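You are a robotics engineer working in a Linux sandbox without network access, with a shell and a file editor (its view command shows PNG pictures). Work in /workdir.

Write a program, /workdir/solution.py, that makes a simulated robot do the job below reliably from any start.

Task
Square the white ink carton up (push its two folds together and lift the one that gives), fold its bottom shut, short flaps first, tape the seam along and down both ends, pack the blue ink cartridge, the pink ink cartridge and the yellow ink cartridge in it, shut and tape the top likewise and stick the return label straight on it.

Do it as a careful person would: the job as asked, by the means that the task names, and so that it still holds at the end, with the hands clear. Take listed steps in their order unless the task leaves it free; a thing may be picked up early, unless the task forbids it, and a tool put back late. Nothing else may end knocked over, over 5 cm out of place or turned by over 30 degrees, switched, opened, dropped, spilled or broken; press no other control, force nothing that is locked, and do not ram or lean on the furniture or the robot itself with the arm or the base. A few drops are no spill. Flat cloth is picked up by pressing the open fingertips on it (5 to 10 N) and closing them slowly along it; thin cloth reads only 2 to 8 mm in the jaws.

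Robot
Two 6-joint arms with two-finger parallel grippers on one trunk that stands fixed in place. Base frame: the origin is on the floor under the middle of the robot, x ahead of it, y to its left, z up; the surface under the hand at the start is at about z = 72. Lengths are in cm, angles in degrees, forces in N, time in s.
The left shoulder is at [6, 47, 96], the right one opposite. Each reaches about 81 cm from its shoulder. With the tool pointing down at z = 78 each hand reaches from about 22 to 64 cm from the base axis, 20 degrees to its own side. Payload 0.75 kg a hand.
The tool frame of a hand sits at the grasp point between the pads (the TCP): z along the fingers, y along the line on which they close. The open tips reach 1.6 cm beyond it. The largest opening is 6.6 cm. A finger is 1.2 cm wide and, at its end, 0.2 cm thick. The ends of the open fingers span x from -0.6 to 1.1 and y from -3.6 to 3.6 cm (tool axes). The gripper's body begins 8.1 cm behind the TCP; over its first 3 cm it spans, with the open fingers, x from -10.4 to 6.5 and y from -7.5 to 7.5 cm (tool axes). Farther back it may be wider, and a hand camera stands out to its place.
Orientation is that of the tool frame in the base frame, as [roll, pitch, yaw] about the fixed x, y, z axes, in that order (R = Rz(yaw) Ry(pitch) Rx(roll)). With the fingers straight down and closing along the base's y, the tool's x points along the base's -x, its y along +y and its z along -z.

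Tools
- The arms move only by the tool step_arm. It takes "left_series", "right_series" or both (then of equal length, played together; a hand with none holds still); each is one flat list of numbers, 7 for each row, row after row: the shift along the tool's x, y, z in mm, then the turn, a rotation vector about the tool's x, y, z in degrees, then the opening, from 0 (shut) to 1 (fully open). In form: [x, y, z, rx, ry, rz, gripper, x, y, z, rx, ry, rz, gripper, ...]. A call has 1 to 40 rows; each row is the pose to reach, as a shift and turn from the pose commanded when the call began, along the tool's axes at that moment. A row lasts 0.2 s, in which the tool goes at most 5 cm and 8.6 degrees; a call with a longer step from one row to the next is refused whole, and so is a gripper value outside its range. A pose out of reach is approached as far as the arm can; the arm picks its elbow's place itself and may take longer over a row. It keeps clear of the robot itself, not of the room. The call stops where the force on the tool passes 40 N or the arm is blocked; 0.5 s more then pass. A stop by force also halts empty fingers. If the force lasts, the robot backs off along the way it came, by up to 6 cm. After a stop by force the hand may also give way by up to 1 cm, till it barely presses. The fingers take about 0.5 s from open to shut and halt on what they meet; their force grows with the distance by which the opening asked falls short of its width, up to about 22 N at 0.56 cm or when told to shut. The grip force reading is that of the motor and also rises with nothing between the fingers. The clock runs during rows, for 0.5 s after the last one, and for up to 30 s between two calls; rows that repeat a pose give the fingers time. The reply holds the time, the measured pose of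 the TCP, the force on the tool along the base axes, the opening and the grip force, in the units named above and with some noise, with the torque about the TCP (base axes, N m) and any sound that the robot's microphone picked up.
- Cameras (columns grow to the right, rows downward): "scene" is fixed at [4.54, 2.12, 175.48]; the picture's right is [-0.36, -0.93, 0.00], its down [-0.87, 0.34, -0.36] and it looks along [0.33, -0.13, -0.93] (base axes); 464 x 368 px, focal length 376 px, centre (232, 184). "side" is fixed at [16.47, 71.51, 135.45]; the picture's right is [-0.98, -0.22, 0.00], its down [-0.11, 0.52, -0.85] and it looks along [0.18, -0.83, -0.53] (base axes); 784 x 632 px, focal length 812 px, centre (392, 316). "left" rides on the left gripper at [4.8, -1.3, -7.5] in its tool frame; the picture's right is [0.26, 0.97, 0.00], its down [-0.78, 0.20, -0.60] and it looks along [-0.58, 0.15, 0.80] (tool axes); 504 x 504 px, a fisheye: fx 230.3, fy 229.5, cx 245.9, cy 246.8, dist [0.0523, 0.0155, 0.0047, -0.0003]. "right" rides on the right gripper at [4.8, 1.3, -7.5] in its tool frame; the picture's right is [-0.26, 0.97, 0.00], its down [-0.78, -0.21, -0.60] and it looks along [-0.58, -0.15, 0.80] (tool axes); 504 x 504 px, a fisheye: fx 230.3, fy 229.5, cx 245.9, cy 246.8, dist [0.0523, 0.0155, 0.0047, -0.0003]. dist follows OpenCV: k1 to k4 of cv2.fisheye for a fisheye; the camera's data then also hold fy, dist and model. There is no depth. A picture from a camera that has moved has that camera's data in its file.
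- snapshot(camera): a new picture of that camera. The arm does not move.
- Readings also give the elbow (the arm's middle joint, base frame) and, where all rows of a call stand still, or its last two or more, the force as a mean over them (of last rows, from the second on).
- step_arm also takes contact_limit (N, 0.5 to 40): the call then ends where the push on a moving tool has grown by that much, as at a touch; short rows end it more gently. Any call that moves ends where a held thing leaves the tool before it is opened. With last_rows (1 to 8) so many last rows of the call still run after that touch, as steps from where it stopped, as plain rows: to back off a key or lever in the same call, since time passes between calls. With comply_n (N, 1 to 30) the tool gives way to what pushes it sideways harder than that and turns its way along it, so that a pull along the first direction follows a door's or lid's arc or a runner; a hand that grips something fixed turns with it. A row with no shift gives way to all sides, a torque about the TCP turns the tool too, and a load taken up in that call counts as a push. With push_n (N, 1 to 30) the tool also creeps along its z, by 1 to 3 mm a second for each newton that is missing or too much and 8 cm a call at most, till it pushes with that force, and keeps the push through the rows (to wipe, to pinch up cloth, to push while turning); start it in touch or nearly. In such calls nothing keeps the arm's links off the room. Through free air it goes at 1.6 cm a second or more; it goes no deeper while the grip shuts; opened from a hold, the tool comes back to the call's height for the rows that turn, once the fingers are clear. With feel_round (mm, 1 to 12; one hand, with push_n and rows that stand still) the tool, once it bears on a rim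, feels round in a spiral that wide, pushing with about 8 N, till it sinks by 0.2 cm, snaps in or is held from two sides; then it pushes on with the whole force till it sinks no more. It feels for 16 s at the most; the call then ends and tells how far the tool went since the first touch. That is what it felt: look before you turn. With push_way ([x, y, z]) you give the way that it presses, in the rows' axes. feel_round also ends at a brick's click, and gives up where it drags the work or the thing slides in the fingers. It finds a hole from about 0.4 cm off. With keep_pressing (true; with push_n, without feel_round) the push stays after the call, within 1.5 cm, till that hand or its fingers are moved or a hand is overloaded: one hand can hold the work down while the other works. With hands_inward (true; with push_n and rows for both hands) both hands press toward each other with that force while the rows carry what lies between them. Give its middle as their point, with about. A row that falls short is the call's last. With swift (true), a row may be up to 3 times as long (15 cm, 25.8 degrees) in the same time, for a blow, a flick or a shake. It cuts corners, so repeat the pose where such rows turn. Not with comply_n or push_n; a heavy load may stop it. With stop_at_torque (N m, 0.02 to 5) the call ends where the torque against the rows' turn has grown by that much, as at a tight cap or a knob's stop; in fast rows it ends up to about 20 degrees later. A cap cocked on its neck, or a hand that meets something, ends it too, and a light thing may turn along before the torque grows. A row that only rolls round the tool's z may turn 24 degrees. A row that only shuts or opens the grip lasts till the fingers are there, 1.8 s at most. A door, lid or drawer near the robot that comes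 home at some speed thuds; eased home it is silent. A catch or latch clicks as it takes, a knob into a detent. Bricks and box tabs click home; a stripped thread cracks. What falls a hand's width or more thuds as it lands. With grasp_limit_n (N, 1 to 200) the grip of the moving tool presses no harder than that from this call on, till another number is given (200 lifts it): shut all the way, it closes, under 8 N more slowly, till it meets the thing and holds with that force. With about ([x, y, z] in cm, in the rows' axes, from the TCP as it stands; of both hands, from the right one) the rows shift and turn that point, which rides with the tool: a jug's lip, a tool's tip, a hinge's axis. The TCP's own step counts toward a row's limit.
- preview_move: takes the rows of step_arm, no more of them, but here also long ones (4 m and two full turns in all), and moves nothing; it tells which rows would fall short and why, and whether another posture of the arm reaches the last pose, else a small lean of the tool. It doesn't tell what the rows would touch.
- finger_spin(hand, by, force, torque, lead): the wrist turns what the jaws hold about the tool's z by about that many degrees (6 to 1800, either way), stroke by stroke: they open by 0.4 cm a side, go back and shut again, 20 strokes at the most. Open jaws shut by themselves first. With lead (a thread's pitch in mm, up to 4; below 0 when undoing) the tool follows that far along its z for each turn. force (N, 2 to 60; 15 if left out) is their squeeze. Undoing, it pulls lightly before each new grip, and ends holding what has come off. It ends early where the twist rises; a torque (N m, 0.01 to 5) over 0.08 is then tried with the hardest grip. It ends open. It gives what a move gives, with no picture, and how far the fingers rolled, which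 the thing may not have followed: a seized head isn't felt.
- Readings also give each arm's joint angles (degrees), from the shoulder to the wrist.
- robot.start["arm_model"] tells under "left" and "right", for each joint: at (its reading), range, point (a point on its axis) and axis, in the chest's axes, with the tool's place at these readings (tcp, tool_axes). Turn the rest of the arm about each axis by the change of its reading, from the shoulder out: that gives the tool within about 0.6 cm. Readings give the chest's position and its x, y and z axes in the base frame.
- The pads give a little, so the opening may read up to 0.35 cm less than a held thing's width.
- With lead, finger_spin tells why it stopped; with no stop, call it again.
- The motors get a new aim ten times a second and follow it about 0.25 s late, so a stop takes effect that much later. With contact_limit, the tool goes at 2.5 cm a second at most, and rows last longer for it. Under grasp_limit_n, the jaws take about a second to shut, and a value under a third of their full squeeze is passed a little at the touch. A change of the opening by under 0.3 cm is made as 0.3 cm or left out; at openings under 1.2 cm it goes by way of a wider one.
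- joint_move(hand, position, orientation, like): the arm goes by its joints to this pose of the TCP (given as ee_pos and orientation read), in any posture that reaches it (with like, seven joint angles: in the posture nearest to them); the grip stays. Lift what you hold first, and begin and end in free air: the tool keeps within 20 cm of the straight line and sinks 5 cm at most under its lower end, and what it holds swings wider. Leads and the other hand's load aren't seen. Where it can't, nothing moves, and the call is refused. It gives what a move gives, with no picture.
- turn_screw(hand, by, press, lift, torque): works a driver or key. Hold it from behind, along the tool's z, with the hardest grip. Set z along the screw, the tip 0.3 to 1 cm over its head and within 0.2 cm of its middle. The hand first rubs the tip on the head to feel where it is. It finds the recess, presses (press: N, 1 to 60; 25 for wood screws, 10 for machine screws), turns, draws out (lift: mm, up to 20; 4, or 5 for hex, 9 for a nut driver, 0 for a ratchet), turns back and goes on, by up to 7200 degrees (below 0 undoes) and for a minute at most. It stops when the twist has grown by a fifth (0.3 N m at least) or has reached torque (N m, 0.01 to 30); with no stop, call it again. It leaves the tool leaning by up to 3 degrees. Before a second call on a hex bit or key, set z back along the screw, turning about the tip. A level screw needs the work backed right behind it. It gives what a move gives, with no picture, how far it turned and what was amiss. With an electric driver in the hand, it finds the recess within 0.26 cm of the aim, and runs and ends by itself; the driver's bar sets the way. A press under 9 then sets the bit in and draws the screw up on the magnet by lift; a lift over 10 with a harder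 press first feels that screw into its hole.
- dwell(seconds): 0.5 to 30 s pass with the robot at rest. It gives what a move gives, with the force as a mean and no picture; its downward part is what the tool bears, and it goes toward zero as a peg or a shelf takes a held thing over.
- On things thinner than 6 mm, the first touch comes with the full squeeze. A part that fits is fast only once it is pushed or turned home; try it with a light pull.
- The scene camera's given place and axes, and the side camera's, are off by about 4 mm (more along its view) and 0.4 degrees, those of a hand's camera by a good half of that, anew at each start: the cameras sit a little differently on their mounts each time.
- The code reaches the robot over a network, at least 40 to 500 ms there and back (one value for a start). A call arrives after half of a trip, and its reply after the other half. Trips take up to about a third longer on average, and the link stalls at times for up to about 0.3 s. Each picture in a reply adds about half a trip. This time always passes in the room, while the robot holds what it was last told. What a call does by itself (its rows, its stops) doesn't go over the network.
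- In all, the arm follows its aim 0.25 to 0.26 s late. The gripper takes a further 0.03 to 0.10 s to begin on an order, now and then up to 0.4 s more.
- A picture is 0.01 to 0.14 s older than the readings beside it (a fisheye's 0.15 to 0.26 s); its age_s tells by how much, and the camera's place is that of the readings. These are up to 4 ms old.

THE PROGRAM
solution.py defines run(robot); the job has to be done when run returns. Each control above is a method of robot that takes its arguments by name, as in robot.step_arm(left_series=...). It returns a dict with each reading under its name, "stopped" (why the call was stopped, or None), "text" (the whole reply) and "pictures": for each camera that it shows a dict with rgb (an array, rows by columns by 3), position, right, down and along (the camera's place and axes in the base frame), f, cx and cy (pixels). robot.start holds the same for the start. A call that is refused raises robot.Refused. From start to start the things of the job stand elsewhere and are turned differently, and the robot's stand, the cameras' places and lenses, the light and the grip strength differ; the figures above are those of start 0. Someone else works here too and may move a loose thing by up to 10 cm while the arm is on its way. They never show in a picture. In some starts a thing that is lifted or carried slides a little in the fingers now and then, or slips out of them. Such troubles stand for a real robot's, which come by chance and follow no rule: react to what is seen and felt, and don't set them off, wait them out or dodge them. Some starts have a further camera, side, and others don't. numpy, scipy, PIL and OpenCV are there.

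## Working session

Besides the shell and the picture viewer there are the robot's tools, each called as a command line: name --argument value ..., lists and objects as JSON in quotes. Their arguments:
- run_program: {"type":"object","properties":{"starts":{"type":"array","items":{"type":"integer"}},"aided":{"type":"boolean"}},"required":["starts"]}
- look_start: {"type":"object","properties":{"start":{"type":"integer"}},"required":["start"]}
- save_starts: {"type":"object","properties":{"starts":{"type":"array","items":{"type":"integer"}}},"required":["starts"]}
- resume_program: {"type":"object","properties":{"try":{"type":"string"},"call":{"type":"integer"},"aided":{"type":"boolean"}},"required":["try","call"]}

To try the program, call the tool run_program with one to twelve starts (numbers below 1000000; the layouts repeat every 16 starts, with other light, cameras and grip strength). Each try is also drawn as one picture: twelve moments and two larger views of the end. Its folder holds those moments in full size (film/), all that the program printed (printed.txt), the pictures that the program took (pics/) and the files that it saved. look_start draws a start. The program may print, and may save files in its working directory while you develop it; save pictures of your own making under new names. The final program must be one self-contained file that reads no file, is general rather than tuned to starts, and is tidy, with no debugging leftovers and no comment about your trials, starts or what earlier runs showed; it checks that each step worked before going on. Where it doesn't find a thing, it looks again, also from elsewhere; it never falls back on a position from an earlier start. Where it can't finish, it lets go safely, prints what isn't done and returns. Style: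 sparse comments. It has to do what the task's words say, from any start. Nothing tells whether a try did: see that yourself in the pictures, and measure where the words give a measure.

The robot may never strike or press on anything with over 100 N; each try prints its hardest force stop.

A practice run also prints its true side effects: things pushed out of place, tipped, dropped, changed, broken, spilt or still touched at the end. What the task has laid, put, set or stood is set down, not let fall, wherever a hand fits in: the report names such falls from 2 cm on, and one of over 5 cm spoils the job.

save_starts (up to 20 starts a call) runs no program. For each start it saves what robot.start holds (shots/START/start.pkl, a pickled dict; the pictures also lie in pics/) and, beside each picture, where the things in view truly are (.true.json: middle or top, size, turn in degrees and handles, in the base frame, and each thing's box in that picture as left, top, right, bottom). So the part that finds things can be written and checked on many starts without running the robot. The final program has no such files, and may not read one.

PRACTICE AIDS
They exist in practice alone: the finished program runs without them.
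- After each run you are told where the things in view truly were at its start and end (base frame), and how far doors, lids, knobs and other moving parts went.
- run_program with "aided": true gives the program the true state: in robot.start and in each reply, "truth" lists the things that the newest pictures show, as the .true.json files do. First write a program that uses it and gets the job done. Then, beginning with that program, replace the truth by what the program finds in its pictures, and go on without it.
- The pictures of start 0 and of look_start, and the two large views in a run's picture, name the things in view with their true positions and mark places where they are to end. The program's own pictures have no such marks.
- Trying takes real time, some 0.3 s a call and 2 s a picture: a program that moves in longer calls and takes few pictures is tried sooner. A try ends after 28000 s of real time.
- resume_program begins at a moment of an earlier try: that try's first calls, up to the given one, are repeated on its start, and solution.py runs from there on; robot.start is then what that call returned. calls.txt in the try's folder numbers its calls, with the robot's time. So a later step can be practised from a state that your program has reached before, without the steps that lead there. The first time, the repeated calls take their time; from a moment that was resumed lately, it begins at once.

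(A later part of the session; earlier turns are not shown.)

```bash
cd /workdir; cat dev/things.py dev/find.py
```

```text
HALF, CARD, FLAP, LENGTH = np.array([11.15, 7.68]), 0.35, 7.5, 12.55
RIM = {'down': 17.4, 'up': 9.95}
WORKING, FOLDING, PACKING, CLEAR = np.array([[39.5, -10.5, 139], [40, -6.5, 128], [41, -3.3, 128], [49.5, 6, 0]])
SPOT = np.array([42., -9])
OTHER = {'left': 'right', 'right': 'left', 'short': 'long', 'long': 'short'}
FACING = {'left': np.eye(4), 'right': pose(R=rot(Z, 180))}
ORIENTATIONS = [(azimuth, tilt, roll) for azimuth in range(0, 360, 15) for tilt in (0, 13, 22, 31, 40, 50, 60)
                for roll in range(0, 360, 30) if tilt or not roll]
KINDS, WIDTH = ('short', 'long'), {'short': HALF[1], 'long': HALF[0]}
CARTRIDGE, LABEL = np.array([1.5, 4.5, 2.6]), np.array([5.7, 3.8])
COLOURS = ('blue', 'pink', 'yellow')
CARTRIDGES = [colour + ' cartridge' for colour in COLOURS]


class Failed(Exception):
    pass


    """A step is to be begun anew."""


class Thing:
    """Something that stands or lies on the table, placed by x, y, yaw and perhaps further numbers."""
    height, spread, yaws, marks, view = TABLE, [3, 3, 8], range(0, 360, 15), 0, None

    def __init__(self, x, y, yaw):
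        self.numbers, self.frame = np.array([x, y, yaw]), placed(x, y, self.height, yaw)

    def at(self, numbers):
        return type(self)(*numbers)

    def box(self):
        return self.frame @ self.body[0], self.body[1]

    def solids(self):
        return [corners(self.box())]

    def cover(self):
        return [self.box()]

    def seen(self, view):
        return view.pale

    def guesses(self):
        return [self.numbers]

    def found(self, rig, view, wide=False):
        """The thing as a view shows it, near this place or anywhere; None if it doesn't."""
        known = view.free(rig, [box for name in set(self.hiders) & set(rig.things) - {self.name, rig.held} for box in rig.things[name].cover()])
        starts = [[*x[:2], yaw, *x[3:]] for x in self.guesses() for yaw in (self.yaws if wide else x[2] + np.array([0, -10, 10]))]
        seen = closed(self.seen(view) * known, view.pixels(self.marks / 2))
        area, quality, x = view.locate(seen, known, lambda x: self.at(x).solids(), starts, self.spread, 45 if wide else 12)
        thing = self.at(x)
        thing.view, thing.area = view, area
        thing.quality = rig.fitted = quality  #D
        return thing if quality > 0.5 else None


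class Leaflet(Thing):
    name, yaws, hiders = 'leaflet', range(-30, 31, 15), ()
    body = span([0, -21.1, 0], [0.3, 21.1, 29.7], pose(R=rot(Y, 30)))


class Label(Thing):
    """The label on its feeder, x from its free end into the feeder."""
    name, height, yaws, marks, hiders = 'label', 79.5, range(-60, 61, 15), 2, ('leaflet', 'carton')
    body = span([-5.7, -6, -7.5], [8.6, 6, 0])

    def at(self, numbers):
        return Label(*numbers[:2], wrap(numbers[2], 180))

    def solids(self):
        return [corners(span([*-LABEL, 0], [*LABEL, 0], self.frame))]

    def seen(self, view):
        return view.pale * ramp(view.bright, 0.55, 0.85)


class Gun(Thing):
    """The lying tape gun; its frame is in the roller, x away from the handle."""
    name, height, hiders = 'gun', 74.9, ('leaflet', 'carton')
    body = span([-29.5, -1.2, -2.9], [1.2, 11.3, 2.9])

    def solids(self):
        return [apply(self.frame, part) for part in GUN_BLUE]

    def cover(self):
        return [span([-29.4, 2, -1.5], [-15, 8, 1.5], self.frame), span([-15.5, 1, -2.6], [-5.5, 11, 2.6], self.frame), span([-6, -1, -2.6], [1, 4, 2.6], self.frame)]

    def seen(self, view):
        return view.tints['blue']


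class Cartridge(Thing):
    yaws, marks, hiders = range(0, 180, 20), 0.8, ('leaflet', 'label', 'carton', 'gun', *CARTRIDGES)

    def __init__(self, colour, half, *numbers):
        self.colour, self.name, self.half, self.height, self.body = colour, colour + ' cartridge', half, TABLE + half[2], span(-half, half)
        super().__init__(*numbers)

    def at(self, numbers):
        return Cartridge(self.colour, self.half, *numbers)

    def found(self, rig, view, wide=False):
        """One that has slipped out of the hand may have toppled."""
        ways = [self, Cartridge(self.colour, self.half[::-1], *self.numbers)][:1 + (rig.count['slips', self.name] > 0)]
        fits = filter(None, (Thing.found(way, rig, view, wide) for way in ways))
        return max(fits, key=lambda fit: fit.area * (1.08 if fit.height == self.height else 1), default=None)

    def seen(self, view):
        own = view.tints[self.colour]
        rest = np.maximum(view.pale, ramp(-view.bright, -0.36, -0.26)) * (1 + own - sum(view.tints.values()))
        return np.maximum(own, rest * grown(blur(own, 1) > 0.4, view.pixels(3)))


class Flat(Thing):
    """The lying carton: its frame is under the middle of the wall that stays on the table, x along the folds."""
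    name, spread, yaws, hiders = 'carton', [3, 3, 8, 12], range(-45, 46, 9), ('leaflet', 'label', 'gun', *CARTRIDGES)

    def __init__(self, x, y, yaw, skew=2.):
        super().__init__(x, y, yaw)
        self.numbers, self.skew = np.array([x, y, yaw, skew]), abs(skew)

    def rise(self, skew=None):
        return np.array([0, -15 * cos(skew or self.skew), 0.35 + 15 * sin(skew or self.skew)])

    def box(self):
        return span([-LENGTH, self.rise()[1] - 11.2, 0], [LENGTH, 11.2, self.rise()[2] + CARD], self.frame)

    def solids(self):
        wall = corners(span([-LENGTH, -11.1, 0], [LENGTH, 11.1, CARD]))
        return [apply(self.frame, np.vstack([wall, wall + self.rise()]))]

    def guesses(self):
        return [[*self.numbers[:3], skew] for skew in (self.skew, 2, 35)]


class Carton(Thing):
    """The standing carton: its frame lies level with the short flaps' hinges, x toward the left hand's end."""
    name, yaws, hiders = 'carton', range(10, 190, 6), Flat.hiders

    def __init__(self, way, x, y, yaw, skew=90., *angles):
        self.way, self.middle, self.yaw, self.skew = way, np.array([x, y]), wrap(yaw - 100, 180) + 100, skew
        self.frame = placed(x, y, TABLE + RIM[way], self.yaw)
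        self.bent = dict(zip(itertools.product(HANDS, KINDS), angles or [0] * 4))

    @property
    def numbers(self):
        return np.array([*self.middle, self.yaw, self.skew, *self.bent.values()])

    @property
    def spread(self):
        return [3, 3, 8, 10 if self.way == 'down' else 3, *[0.05 if angle > 89 or abs(angle) < 1 else 12 for angle in self.bent.values()]]

    @property
    def marks(self):
        return 10 * (min(self.bent.values()) > 89)

    def at(self, numbers):
        return Carton(self.way, *numbers, *self.numbers[len(numbers):])

    def bend(self, **angles):
        self.bent.update({(hand, kind): angle for hand in HANDS for kind, angle in angles.items()})

    def hinge(self, hand, kind):
        """A flap's frame: x out of the carton, y along the hinge."""
        if kind == 'short':
            return self.frame @ FACING[hand] @ placed(HALF[0], 0, 0, self.skew - 90)
        side = -1 if self.yaw > 90 else 1
        return self.frame @ FACING[hand] @ placed(side * HALF[1] * cos(self.skew), side * HALF[1] * sin(self.skew), 0.4, side * 90)

    def flaps(self, *kinds):
        return [span([-CARD / 2, -WIDTH[kind], 0], [CARD / 2, WIDTH[kind], FLAP], self.hinge(hand, kind) @ pose(R=rot(Y, -angle)))
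                for (hand, kind), angle in self.bent.items() if kind in kinds]

    def walls(self):
        return [span([-CARD / 2, -WIDTH[kind], -RIM[self.way]], [CARD / 2, WIDTH[kind], 0], self.hinge(hand, kind)) for hand, kind in self.bent]

    def cover(self):
        return self.walls() + self.flaps(*KINDS)

    def solids(self):
        parts = [corners(box) for box in self.cover()]
        return parts + [np.vstack(parts[:4])] * (self.way == 'up')

    def box(self, flaps=True):
        out = 0.3 + flaps * FLAP * sin(-min(0, *self.bent.values()))
        above = flaps * (1 + FLAP * cos(min(90, *map(abs, self.bent.values()))))
        half = HALF * [1, sin(self.skew)] + [HALF[1] * abs(cos(self.skew)) + out, out]
        return span([*-half, -RIM[self.way]], [*half, above], self.frame)

    def beyond(self, hand, kind):
        """The other hand's half of the room."""
        return span([-40, -40, -20], [-WIDTH[OTHER[kind]] - 0.7, 40, 40], self.hinge(hand, kind))

    def guesses(self):
        return [self.numbers + np.eye(8)[3] * self.spread[3] * more for more in (0, -1, 1, -2, 2)]


LOOKOUTS = [np.array([waist, -8, 92, 0, 88, roll]) for waist, roll in ((20, 0), (45, 90), (0, -90))]


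def views(rig):
    """Views of the table: with the arms out of the way, then from the hands."""
    rig.swing(**PARKED)
    yield View(rig.picture('scene'))
    for angles in LOOKOUTS:
        rig.swing(**{hand: angles * MIRROR[hand] for hand in HANDS})
        yield from (View(rig.picture(hand)) for hand in HANDS)


def find(rig, *guesses):
    """Looks for a thing, which may be as any of the guesses has it, and notes where the others are now."""
    name = guesses[0].name
    rig.things[name] = guesses[0]
    for view in views(rig):
        for wide in (False, True):
            if fits := [thing for guess in guesses if (thing := guess.found(rig, view, wide))]:
                rig.things[name] = thing = max(fits, key=lambda thing: thing.area)
                for other in rig.things.values() if view.camera.name == 'scene' else ():
                    rig.things[other.name] = other is not thing and other.found(rig, view) or other
                report(rig, 'find', thing, guesses[0], wide)  #D
                return thing
            print('  !! not found', name, view.camera.name, wide, rig.fitted)  #D
    raise Failed(f'the {name} is not to be seen')


def apart(a, b):
    return np.linalg.norm(a.numbers[:2] - b.numbers[:2]) > 1.3 or abs(wrap(a.numbers[2] - b.numbers[2], 180)) > 8 or a.height != b.height


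def confirm(rig, thing, camera='scene'):
    """Makes sure that a thing was not moved while the hands were on their way."""
    doubted = rig.doubted.pop(thing.name, None)
    if not doubted or apart(doubted, thing):
        seen = thing.found(rig, View(rig.picture(camera)))
        report(rig, 'confirm', seen, thing, camera)  #D
        if not seen or apart(seen, thing):
            rig.doubted[thing.name], rig.things[thing.name] = thing, seen or thing
            raise Again(f'the {thing.name} has moved')


def approach(rig, thing, opening, camera='scene', **paths):
    rig.swing(**paths, grip={hand: opening for hand in paths})
    rig.learn(*paths)
    confirm(rig, thing, camera)


def survey(rig):
    if not (calibrate(rig) or calibrate(rig)):
        raise Failed('the arms and cameras do not agree')
    view = next(views(rig))
    rig.table, middle = see_table(view), (45, 0, 0)
    for guess in (Leaflet(95, 0, 0), Flat(*middle), Label(50, 30, 0), Gun(60, -40, 0), *[Cartridge(colour, CARTRIDGE, 45, -25, 0) for colour in COLOURS]):
        rig.things[guess.name] = guess.found(rig, view, wide=True) or find(rig, guess)
        report(rig, 'survey', rig.things[guess.name], guess, '')  #D
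    rig.home = rig.things['gun']
    return True


def brush(pixels):
    return cv2.getStructuringElement(cv2.MORPH_ELLIPSE, (2 * pixels + 1,) * 2)


def grown(mask, pixels):
    return cv2.dilate(np.uint8(mask), brush(pixels)) > 0


def closed(image, pixels):
    return cv2.morphologyEx(np.float32(image), cv2.MORPH_CLOSE, brush(pixels))


def pixel_grid(camera):
    return np.dstack(np.indices(camera.rgb.shape[:2])[::-1])


def render(camera, solids, origin, size):
    """The joint silhouette of convex solids in a window of a picture."""
    fine = 4 if max(size) < 200 else 2
    mask = np.zeros(size[::-1] * fine, np.uint8)
    for solid in solids:
        pixels = (camera.project(solid) - origin + 0.5) * fine - 0.5
        cv2.fillConvexPoly(mask, cv2.convexHull(np.int32(pixels.clip(-9999, 9999) * 16)), 255, shift=4)
    return blur(cv2.resize(mask, size, interpolation=cv2.INTER_AREA).astype(np.float32) / 255, 0.6)


def search(camera, seen, known, solids, x, reach):
    """Slides a guess (x, y and further numbers) to where its silhouette best covers what is seen."""
    middle = np.vstack(solids(x)).mean(0)
    pixel = camera.project(middle)
    half = int(np.abs(camera.project(np.vstack(solids(x))) - pixel).max()) + 7
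    sigma = max(1.5, half / 20)
    shape = blur(render(camera, solids(x), pixel - half, np.full(2, 2 * half + 1)), sigma)
    slid = lambda image, kernel: cv2.filter2D(image, -1, kernel, borderType=cv2.BORDER_CONSTANT)
    near = render(camera, [disc(*middle[:2], reach, middle[2])], 0, np.array(seen.shape[::-1])) > 0.5
    _, score, _, best = cv2.minMaxLoc(2 * slid(blur(seen * known, sigma), shape) - slid(known, shape**2), np.uint8(near))
    return score, x + np.r_[(camera.on_plane(best, middle) - middle)[:2], 0 * x[2:]]


def settle(camera, seen, known, solids, start, spread):
    """Adjusts the numbers that place some solids till these cover what is seen; gives the area explained and its share."""
    x = start
    for sigma in (3, 1.5, 0.7):
        pixels = camera.project(np.vstack(solids(x)))
        low, high = np.int32(np.clip([pixels.min(0) - 3 * sigma - 6, pixels.max(0) + 3 * sigma + 6], 0, seen.shape[::-1]))
        if min(high - low) < 8:
            return 0, 0, x
        window, stride = np.s_[low[1]:high[1], low[0]:high[0]], math.ceil(sigma)
        shape = lambda x: render(camera, solids(x), low, high - low)
        errors = lambda x: np.r_[stride * blur((shape(x) - seen[window]) * known[window], sigma)[::stride, ::stride].ravel(), (x - start) / spread]
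        travel = [np.abs(camera.project(np.vstack(solids(x + step))) - pixels).max() for step in np.diag(spread)]
        steps, error = np.diag(spread * sigma / np.maximum(travel, sigma)), errors(x)
        for _ in range(8):
            slopes = np.column_stack([errors(x + step) - errors(x - step) for step in steps]) / 2
            move = np.linalg.lstsq(slopes, -error, rcond=None)[0]
            trials = [x + part * move @ steps for part in (0, 0.4, 1, 2)]
            last, (error, x) = error @ error, min(zip(map(errors, trials), trials), key=lambda pair: pair[0] @ pair[0])
            if error @ error > 0.998 * last:
                break
    covered = shape(x)
    explained = (known[window] * covered * (2 * seen[window] - covered)).sum()
    return explained, explained / ((known[window] * covered**2).sum() + 0.05 * covered.sum() + 1), x


def from_above(camera):
    """A fisheye's picture as that of a plain camera which looks straight down."""
    plain = Camera({'position': camera.T[:3, 3], 'right': -Y, 'down': -X, 'along': -Z, 'f': 110, 'cx': 220, 'cy': 220, 'rgb': np.zeros((440, 440))})
    places = plain.on_plane(pixel_grid(plain), TABLE * Z)
    plain.name, plain.rgb = camera.name, camera.sample(places, blur(camera.rgb, 0.8))
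    return plain, plain.rays(pixel_grid(plain)) @ camera.T[:3, 2] > cos(59)


WOOD = np.array([0.77, 0.58, 0.29])


class View:
    """A picture's pixels, sorted by colour; the table's wood tells what white is."""

    def __init__(self, camera):
        self.camera, self.valid = (camera, True) if camera.dist is None else from_above(camera)
        rgb, self.rays = self.camera.rgb, self.camera.rays(pixel_grid(self.camera))
        white = np.median(camera.rgb[is_wood(camera.rgb)], 0) / WOOD
        r, g, b = cv2.split(blur(np.float32(rgb / np.where(rgb > 250, rgb.clip(1), white)), 0.5))
        hue, warmth = np.degrees(np.arctan2(3**0.5 * (g - b), 2 * r - g - b)), (r - b) / (r + b + 0.06) / 0.43
        self.bright = np.maximum(r, g).clip(b)
        strong = ramp((self.bright - np.minimum(r, g).clip(None, b)) / (self.bright + 0.1), 0.2, 0.4)
        near = lambda angle, width: strong * ramp(width - np.abs(wrap(hue - angle)), -3, 3)
        burnt = (rgb[..., 0] > 240) & (warmth < 1.1)
        self.tints = {'blue': np.maximum(near(205, 40), ramp(-warmth, 0.12, 0.35)), 'pink': near(335, 27),
                      'yellow': near(65 - 12 * (warmth - 1).clip(0), 21) * ~burnt}
        self.pale = 1 - ramp(warmth, 0.2, 0.8)

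    def pixels(self, length):
        return round(length * self.camera.focal[0] / (self.camera.T[2, 3] - TABLE - 4))

    def past(self, boxes, margin=0.):
        """The pixels that look past some boxes."""
        clear = np.ones(self.pale.shape, bool)
        for frame, half in boxes:
            origin, rays = apply(inverse(frame), self.camera.T[:3, 3]), self.rays @ frame[:3, :3] + 1e-9
            a, b = (-half - margin - origin) / rays, (half + margin - origin) / rays
            clear &= np.minimum(a, b).max(-1).clip(0) >= np.maximum(a, b).min(-1)
        return clear

    def free(self, rig, boxes):
        """The pixels in which the table, or a thing on it, is hidden neither by some boxes nor by an arm."""
        arms = [box for arm in rig.arms.values() for box in arm.boxes()]
        hidden = grown(~self.past(arms, 1.5) & (self.pale > 0.4) & (self.bright < 0.6), 2)
        return self.valid & ~self.past([rig.table]) & self.past(boxes, 0.5) & ~hidden

    def locate(self, seen, known, solids, starts, spread, reach):
        """The best fit from some starts; that from the first is kept if it does about as well."""
        evidence, starts = (self.camera, np.float32(seen), np.float32(known), solids), np.array(starts, float)
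        ranked = sorted((search(*evidence, x, reach) for x in starts), key=lambda pair: -pair[0])
        fits = [settle(*evidence, x, np.array(spread, float)) for x in (starts[0], *[x for _, x in ranked[:3]])]
        return max(fits, key=lambda fit: fit[0] * (1.04 if fit is fits[0] else 1))


def see_table(view):
    bare = ~grown((view.pale > 0.05) | (view.bright < 0.5), 2)
    low, high = np.percentile(view.camera.on_plane(pixel_grid(view.camera)[bare], TABLE * Z), [0.2, 99.8], 0)
    return span(low - 0.01 * Z, high)
```

```bash
cd /workdir; cat dev/rig.py
```

```text
NOTHING = np.zeros((0, 3))
SOFTNESS = np.array([0.33, 0.29, 0.16, 0.8, 0.5, 3])
FOLDED = 147


def toward(azimuth, tilt, roll=0):
    """Fingers leaning from straight down toward an azimuth; at roll 0 the housing is on top."""
    return rot(Z, azimuth) @ rot(Y, -tilt) @ np.diag([-1., 1, -1]) @ rot(Z, roll)


def tip_pose(p, R, point=TIP):
    return pose(np.asarray(p, float) - R @ point, R)


def strain(hand, paths, near):
    """How badly an arm follows each of some paths of poses, and the joint angles to begin with."""
    Q, spare = postures(hand, paths)
    cost = (overrun(Q, 8) + 0.1 * overrun(Q, 30)).sum(-1).max(-1) / 3 + np.maximum(0, 25 - np.abs(Q[..., 4])).max(-1) / 15
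    cost += (3 * np.maximum(0, 1.5 - spare) + 0.1 * np.maximum(0, 5 - spare)).max(-1)
    cost += np.maximum(0, Q[..., 2] - FOLDED).max(-1) / 2
    cost += 20 * (np.abs(np.diff(Q, axis=-2)) > 150).any((-1, -2)) + np.abs(Q[..., 0, :] - near).sum(-1) / 1000
    side = cost.argmin(0)
    return cost.min(0), np.where(side[..., None], Q[1, ..., 0, :], Q[0, ..., 0, :])


def best_joints(hand, path, near):
    """Joint angles for the first of some poses, in the posture that serves them all."""
    path = path if isinstance(path, list) else [path]
    return strain(hand, np.array([blend(A, B, s) for A, B in zip(path, path[1:]) for s in (0, 0.25, 0.5, 0.75)] + path[-1:]), near)[1]


def choose(rig, options, make, boxes, opening=0, spared=4, dislike=None, margin=1.5, cargo=None):
    """The option whose paths of poses suit the arms best and leave the hands most room, and what it costs."""
    options = list(options)
    made = [make(*option) for option in options]
    paths = {hand: np.array([path[hand] for path in made]) for hand in made[0]}
    cost = sum(strain(hand, P, rig.arms[hand].aim)[0] for hand, P in paths.items())
    cost = cost + [dislike(*option) if dislike else 0 for option in options]
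    skin = hull(opening, spared) if cargo is None else np.vstack([hull(opening, spared), cargo])
    best, least = 0, math.inf
    for batch in np.array_split(np.argsort(cost), math.ceil(len(cost) / 30)):
        if cost[batch[0]] >= least:
            break
        total = cost[batch]
        for P in paths.values():
            points = skin @ P[batch, :, :3, :3].swapaxes(-1, -2) + P[batch, :, None, :3, 3]
            room = np.array([clearance(points, box).min(-1) for box in boxes])
            total = total + np.maximum(0, margin - room).max(0) + 3 * np.maximum(0, 0.4 - room).sum(0)
        if total.min() < least:
            best, least = batch[total.argmin()], total.min()
    explain(rig, make, options[best], least, made[best], boxes, skin)  #D
    return options[best], least


def flatten(rows):
    return [round(float(v), 4) for move, opening in rows for v in (*move[:3, 3] * 10, *rotvec(move[:3, :3]), opening)]


def overrun(q, margin=0):
    return np.maximum(0, np.maximum(LIMITS[:, 0] + margin - q, q - LIMITS[:, 1] + margin))


class Arm:
    def __init__(self, hand):
        self.hand = hand
        self.offset, self.bias = np.zeros(6), np.zeros(6)
        self.mount = np.eye(4)
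        self.grip = 1.
        self.point, self.push = TIP, np.zeros(3)
        self.load_at, self.load = TIP, 0.
        self.cargo = NOTHING

    def read(self, reply):
        get = lambda key: reply[f'{self.hand}_{key}']
        self.reading = pose(get('ee_pos'), Rotation.from_euler('xyz', get('orientation'), degrees=True).as_matrix())
        self.angles = np.delete(get('joint angles'), 2) * MIRROR[self.hand]
        self.opening, self.force = get('opening'), np.array(get('force'))

    def restart(self, push=0 * Z):
        """Guesses the commanded pose, after the robot has changed it by itself."""
        self.sent, self.aim, self.push, self.adrift = self.command(self.q, 0, push), self.q, push, True

    @property
    def q(self):
        return self.angles + self.offset

    @property
    def at(self):
        return chain(self.hand, self.q)[0] @ inverse(chain(self.hand, self.angles)[0]) @ self.reading

    @property
    def goal(self):
        return chain(self.hand, self.aim)[0]

    @property
    def tip(self):
        return apply(self.at, TIP)

    @property
    def lag(self):
        return apply(self.goal, TIP) - self.tip

    def boxes(self):
        tool, points, _ = chain(self.hand, self.q)
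        links = [span([-4, -4, -3], [4, 4, 33], pose(a, aim(b - a, Y))) for a, b in zip(points[1:3], points[2:4])]
        return hand_boxes(tool) + links

    def command(self, q, sense, push):
        """The pose to ask for, so that the joints get to q against friction, droop, load and push."""
        T, points, axes = chain(self.hand, q)
        moments = np.cross(apply(T, self.point) - points, push) + np.cross(apply(T, self.load_at) - points, self.load * Z)
        give = SOFTNESS * (moments * axes).sum(1) / 100
        lever = np.linalg.norm((apply(T, [0, 0, -8]) - SHOULDER[self.hand])[:2]) / 30
        friction = np.array([0.15, 0.15 + 0.55 * lever, 0.39, 0.18, 0.25, 0.18])
        droop = np.array([-0.1, 0.85 - 0.8 * lever, -0.1, 0, 0, 0])
        return chain(self.hand, q - self.offset + self.bias + droop + give + sense * friction)[0]


class Rig:
    def __init__(self, robot):
        self.robot = robot
        self.arms = {hand: Arm(hand) for hand in HANDS}
        self.left, self.right = self.arms.values()
        self.scene_fix = np.eye(4)
        self.things, self.doubted, self.held, self.way_back, self.home = {}, {}, None, None, None
        self.sounds, self.count = [], collections.Counter()
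        self.read(robot.start)
        for arm in self.arms.values():
            arm.sent, arm.aim, arm.adrift = arm.reading, arm.q, False

    def read(self, reply):
        self.reply = reply
        self.sounds += re.findall(r'heard:(.*)', reply['text'])
        for arm in self.arms.values():
            arm.read(reply)
        return reply

    def plan(self, goals, speed, turn):
        """Joint rows through lists of goals: poses are reached in a line, joint angles by the joints."""
        rows = [{hand: self.arms[hand].aim for hand in goals}]
        for k in range(max(map(len, goals.values()))):
            first = rows[-1]
            ends = {hand: path[min(k, len(path) - 1)] for hand, path in goals.items()}
            starts = {hand: chain(hand, q)[0] for hand, q in first.items()}
            done, stride = 0., 1.
            while done < 1 - 1e-9:
                stride = min(stride * 1.5, 1 - done)
                for _ in range(12):
                    row, load = {}, 0
                    for hand, end in ends.items():
                        last, s = rows[-1][hand], done + stride
                        if end.ndim == 1:
                            row[hand] = first[hand] + s * (end - first[hand])
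                        else:
                            row[hand] = solve_joints(hand, blend(starts[hand], end, s), last)
                        shift, angle = gap(chain(hand, last)[0], chain(hand, row[hand])[0])
                        load = max(load, shift / speed, angle / turn, np.abs(row[hand] - last).max() / 13)
                    if load <= 1:
                        break
                    stride *= max(0.3, 0.97 / load)
                done += stride
                rows.append(row)
        return rows

    def go(self, speed=2.5, turn=6., hold=2, grip=None, ease=False, push=None, options=None, **goals):
        """Moves one hand or both; tells whether all of the way was gone. With ease the jaws move in step with it."""
        rows = self.plan({hand: g if isinstance(g, list) else [g] for hand, g in goals.items()}, speed, turn)
        return self.follow(rows, hold, grip, ease, push, options)

    def follow(self, rows, hold=2, grip=None, ease=False, push=None, options=None):
        arms, moving = [self.arms[hand] for hand in rows[0]], len(rows) - 1
        changes = [(push or {}).get(arm.hand, arm.push) - arm.push for arm in arms]
        ramp = max(1, math.ceil(np.linalg.norm(changes, axis=1).max() / 4))
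        rows += [rows[-1]] * (max(0, ramp - moving) + max(1, 2 * hold))
        senses, steps = np.zeros((len(arms), 6)), []
        for k, (last, row) in enumerate(zip(rows, rows[1:]), 1):
            senses = np.clip(senses + [(row[hand] - last[hand]) / 0.12 for hand in row], -1, 1) * (k < len(rows) - 1)
            steps.append([])
            for arm, sense, change in zip(arms, senses, changes):
                force = arm.push + change * min(1, k / ramp)
                opening = np.interp(k if ease else moving, [0, moving], [arm.grip, (grip or {}).get(arm.hand, arm.grip)])
                steps[-1].append((arm.command(row[arm.hand], sense, force), row[arm.hand], force, opening))
        return self.play(arms, steps, options or {})

    def play(self, arms, steps, options):
        """Sends steps of pose, joints, push and opening; goes on after stops that only tell of jaws losing touch."""
        for _ in range(12):
            rows, last = [], [arm.sent for arm in arms]
            for step in steps:
                parts = 1 + int(np.max([np.divide(gap(T, end[0]), [4.8, 8.4]) for T, end in zip(last, step)]))
                rows += [[(blend(T, end[0], (i + 1) / parts), *end[1:]) for T, end in zip(last, step)] for i in range(parts)]
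                last = [end[0] for end in step]
            series = {arm.hand + '_series': flatten((inverse(arm.sent) @ T, opening) for T, _, _, opening in column)
                      for arm, column in zip(arms, zip(*rows[:40]))}
            reply = self.read(self.robot.step_arm(**series, **options))
            short = re.search(r'out of reach.*?row (\d+)', reply['text'])
            slipped = re.search(r'stopped in row (\d+).*held thing left', reply['text'])
            done = int((slipped or short)[1]) if slipped or short else min(40, len(rows))
            for arm, reached in zip(arms, rows[done - 1]):
                arm.sent, arm.aim, arm.push, arm.grip = reached
                if np.abs(arm.q - arm.aim).max() > 25:
                    arm.aim = solve_joints(arm.hand, arm.goal, arm.q)
            for arm in self.arms.values() if reply['stopped'] else ():
                arm.restart()
            if short or reply['stopped'] and not slipped:
                return False
            steps = rows[max(0, done - 2):] if slipped or reply['stopped'] else rows[done:]
            if not steps:
                return True
        return False

    def press(self, arm, goal, way, force, wait):
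        """Waits some rows, then moves a hand by what it lacks to a pose, while the robot keeps up a push one way."""
        move = inverse(arm.at) @ goal
        count = 1 + int(gap(arm.at, goal)[0] / 0.6)
        rows = flatten((blend(np.eye(4), move, np.clip(k / count, 0, 1)), arm.grip) for k in range(1 - wait, count + 2))
        self.read(self.robot.step_arm(**{arm.hand + '_series': rows}, push_n=force, push_way=(way @ arm.at[:3, :3]).tolist()))
        arm.restart((force + 2) * way)

    def swing(self, grip=None, speed=3.5, **goals):
        """Goes by the joints, round what is in the way, to joint angles, a pose or the first of some poses."""
        ends = {hand: g if np.shape(g) == (6,) else best_joints(hand, g, self.arms[hand].aim) for hand, g in goals.items()}
        for part in (1, 0.5, 0.3):
            self.travel(ends, grip, part * speed)
            for arm in map(self.arms.get, ends):
                if arm.adrift:
                    self.cross(arm, arm.aim)
            if max(np.abs(self.arms[hand].q - end).max() for hand, end in ends.items()) < 12:
                return
        raise Again('an arm did not get where it should')

    def travel(self, ends, grip, speed):
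        paths = {}
        for hand, end in ends.items():
            other = self.arms[HANDS[hand == 'left']]
            boxes = self.room()
            for q in (other.aim, ends.get(other.hand, other.aim)):
                boxes += hand_boxes(chain(other.hand, q)[0])
            paths[hand] = route(self.arms[hand], end, boxes)
        count = max(map(len, paths.values()))
        rows = self.plan({hand: path if len(path) == count else np.linspace(self.arms[hand].aim, path[0], count + 1)[1:] for hand, path in paths.items()}, speed, 7.5)
        straight = lambda row: [hand for hand in row if abs(row[hand][4]) < 12]
        runs = [list(run) for _, run in itertools.groupby(rows, key=lambda row: bool(straight(row)))]
        for run, after in zip(runs, [*runs[1:], rows[-1:]]):
            if straight(run[0]):
                for hand in {hand for row in run for hand in straight(row)}:
                    self.cross(self.arms[hand], after[0][hand])
            elif not self.follow([{hand: self.arms[hand].aim for hand in paths}, *run], grip=grip):
                return

    def cross(self, arm, q):
        """Leads an arm by its joints: that works near a straight wrist too, and leaves no doubt about the commanded pose."""
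        T = arm.command(q, 0, arm.push)
        try:
            self.read(self.robot.joint_move(hand=arm.hand, position=T[:3, 3].tolist(), like=np.insert((q - arm.offset) * MIRROR[arm.hand], 2, 0).tolist(),
                                            orientation=Rotation.from_matrix(T[:3, :3]).as_euler('xyz', degrees=True).tolist()))
            arm.sent, arm.aim, arm.adrift = T, q, False
        except self.robot.Refused:
            print('  !! refused')  #D
            self.go(**{arm.hand: q})

    def boxes(self, *but):
        return [thing.box() for name, thing in self.things.items() if name not in (*but, self.held)]

    def room(self, *but):
        return FURNITURE + self.boxes(*but)

    def wait(self, seconds):
        self.read(self.robot.dwell(seconds=seconds))

    def heard(self, sound):
        """How often a sound was heard since last asked."""
        count = sum(len(re.findall(r'\b' + sound, line)) for line in self.sounds)
        self.sounds = [line.replace(sound, '') for line in self.sounds]
        return count

    def jaws(self, wait=3, options=None, **openings):
        return self.go(hold=wait, grip=openings, options=options, **{hand: self.arms[hand].aim for hand in openings})

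    def learn(self, *hands):
        """In free air: takes what the joints still lack as their bias."""
        for hand in hands:
            arm = self.arms[hand]
            if np.abs(arm.aim - arm.q).max() < 4:
                arm.bias, arm.aim = arm.bias + arm.aim - arm.q, arm.q

    def picture(self, camera):
        return self.placed(camera, self.robot.snapshot(camera=camera)['pictures'][camera])

    def placed(self, name, picture):
        camera = Camera(picture)
        camera.name = name
        if name in HANDS:
            arm = self.arms[name]
            camera.angles = arm.angles
            camera.in_hand = inverse(chain(name, arm.angles)[0]) @ camera.T
            camera.T = chain(name, arm.q)[0] @ arm.mount @ camera.in_hand
        else:
            camera.T = camera.T @ self.scene_fix
        return camera


def hull(opening, spared=0):
    """Points on the surface of a hand, in its tool frame, save for so many cm of the fingertips."""
    points = [[0.35 + edge * (0.55 + 0.32 * back), side * (3.3 * opening + 0.2 + 0.38 * back), 1.6 - back]
              for back in np.arange(spared, 7.5, 1.2) for edge in (-1, 0, 1) for side in (-1, 1)]
    return np.vstack([points, *[box_points(box, 2.2) for box in HAND_PARTS]])


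def clearance(points, box):
    frame, half = box
    outside = np.abs(apply(inverse(frame), points)) - half
    return (np.linalg.norm(np.maximum(outside, 0), axis=-1) + np.minimum(outside.max(-1), 0)).min(-1)


def span(low, high, frame=np.eye(4)):
    low, high = np.asarray(low, float), np.asarray(high, float)
    return frame @ pose((low + high) / 2), (high - low) / 2


def box_points(box, step=4):
    frame, half = box
    grid = np.meshgrid(*[np.linspace(-h, h, 1 + math.ceil(2 * h / step)) for h in half])
    points = np.stack(grid, -1).reshape(-1, 3)
    return apply(frame, points[(np.abs(points) > half - 1e-6).any(1)])


FURNITURE = [span([-35, -70, 76.5], [15, 70, 83.5]), span([0, -150, 0], [150, 150, TABLE]), span([-35, -36, 83.5], [15, 36, 97])]
HAND_PARTS = [span([-2.7, -7.6, -10.2], [2, 7.6, -7.4]), span([-11, -2.2, -13.5], [-4, 2.2, -9]), span([4.3, -2.2, -10], [6.5, 2.2, -7]),
              span([-2, -2, -22], [2, 2, -12])]
HAND_BOXES = [span([-2, -4, -7], [2.5, 4, 1.6]), span([-11, -7.5, -14], [6.5, 7.5, -7]), span([-3, -3, -25], [3, 3, -14])]


def hand_boxes(T):
    return [(T @ frame, half) for frame, half in HAND_BOXES]


def bodies(hand, Q, points):
    """Where points of a hand, and its forearm, are at many sets of joint angles."""
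    Q = np.atleast_2d(Q)
    turned = lambda axes, *angles: Rotation.from_euler(axes, np.column_stack(angles), degrees=True).as_matrix()
    elbow = SHOULDER[hand] + turned('ZY', Q[:, 0], Q[:, 1] + CRANK)[..., 2] * UPPER
    fore = turned('ZY', Q[:, 0], Q[:, 1] + Q[:, 2] - 90)
    tool = fore @ turned('XYX', *Q[:, 3:].T) @ TOOL_AT_ZERO
    tcp = elbow + fore[..., 0] * FORE + tool[..., 2] * HAND
    sleeve = np.array([[x, y, z] for x in (12, 18, 24, 30) for y in (-2.5, 2.5) for z in (-2.5, 2.5)])
    return np.concatenate([points @ tool.transpose(0, 2, 1) + tcp[:, None], sleeve @ fore.transpose(0, 2, 1) + elbow[:, None]], 1)


def route(arm, end, boxes, margin=2.5):
    """Joint angles by way of which an arm gets to others with the most room."""
    start, points = arm.aim, np.vstack([hull(arm.grip)[::2], arm.cargo])
    room = lambda P: np.array([clearance(P, box) for box in boxes])
    rims = bodies(arm.hand, [start, end], points)
    at_rims = room(rims)

    def lack(path):
        Q = np.vstack([np.linspace(a, b, 2 + int(np.abs(b - a).max() / 5)) for a, b in zip([start, *path], path)])
        P = bodies(arm.hand, Q, points)
        away = np.linalg.norm(P[:, None] - rims, axis=-1).max(-1)
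        needed = np.minimum(margin, (at_rims[:, None] - 0.3 + 0.1 * away).min(-1))
        return (needed - room(P)).max()

    random = np.random.default_rng(0)
    best, least = [end], lack([end])
    for reach in (8, 16, 28, 45):
        vias = start + (end - start) * random.uniform([0, 0.5], [0.5, 1], (50, 2))[..., None]
        vias += reach * (random.normal(size=(50, 2, 6)) * [0.5, 0.4, 0.5, 0.3, 0.6, 0.3] + [0, -0.8, 0, 0, 0, 0])
        paths = [[*np.clip(via, LIMITS[:, 0] + 8, LIMITS[:, 1] - [8, 8, 178 - FOLDED, 8, 8, 8]), end] for via in vias]
        for path in sorted(paths, key=lambda path: np.abs(np.diff([start, *path], axis=0)).max(1).sum()):
            if least <= 0:
                return best
            if (found := lack(path)) < least:
                best, least = path, found
    print('  !! no route', arm.hand, least)  #D
    return best
```

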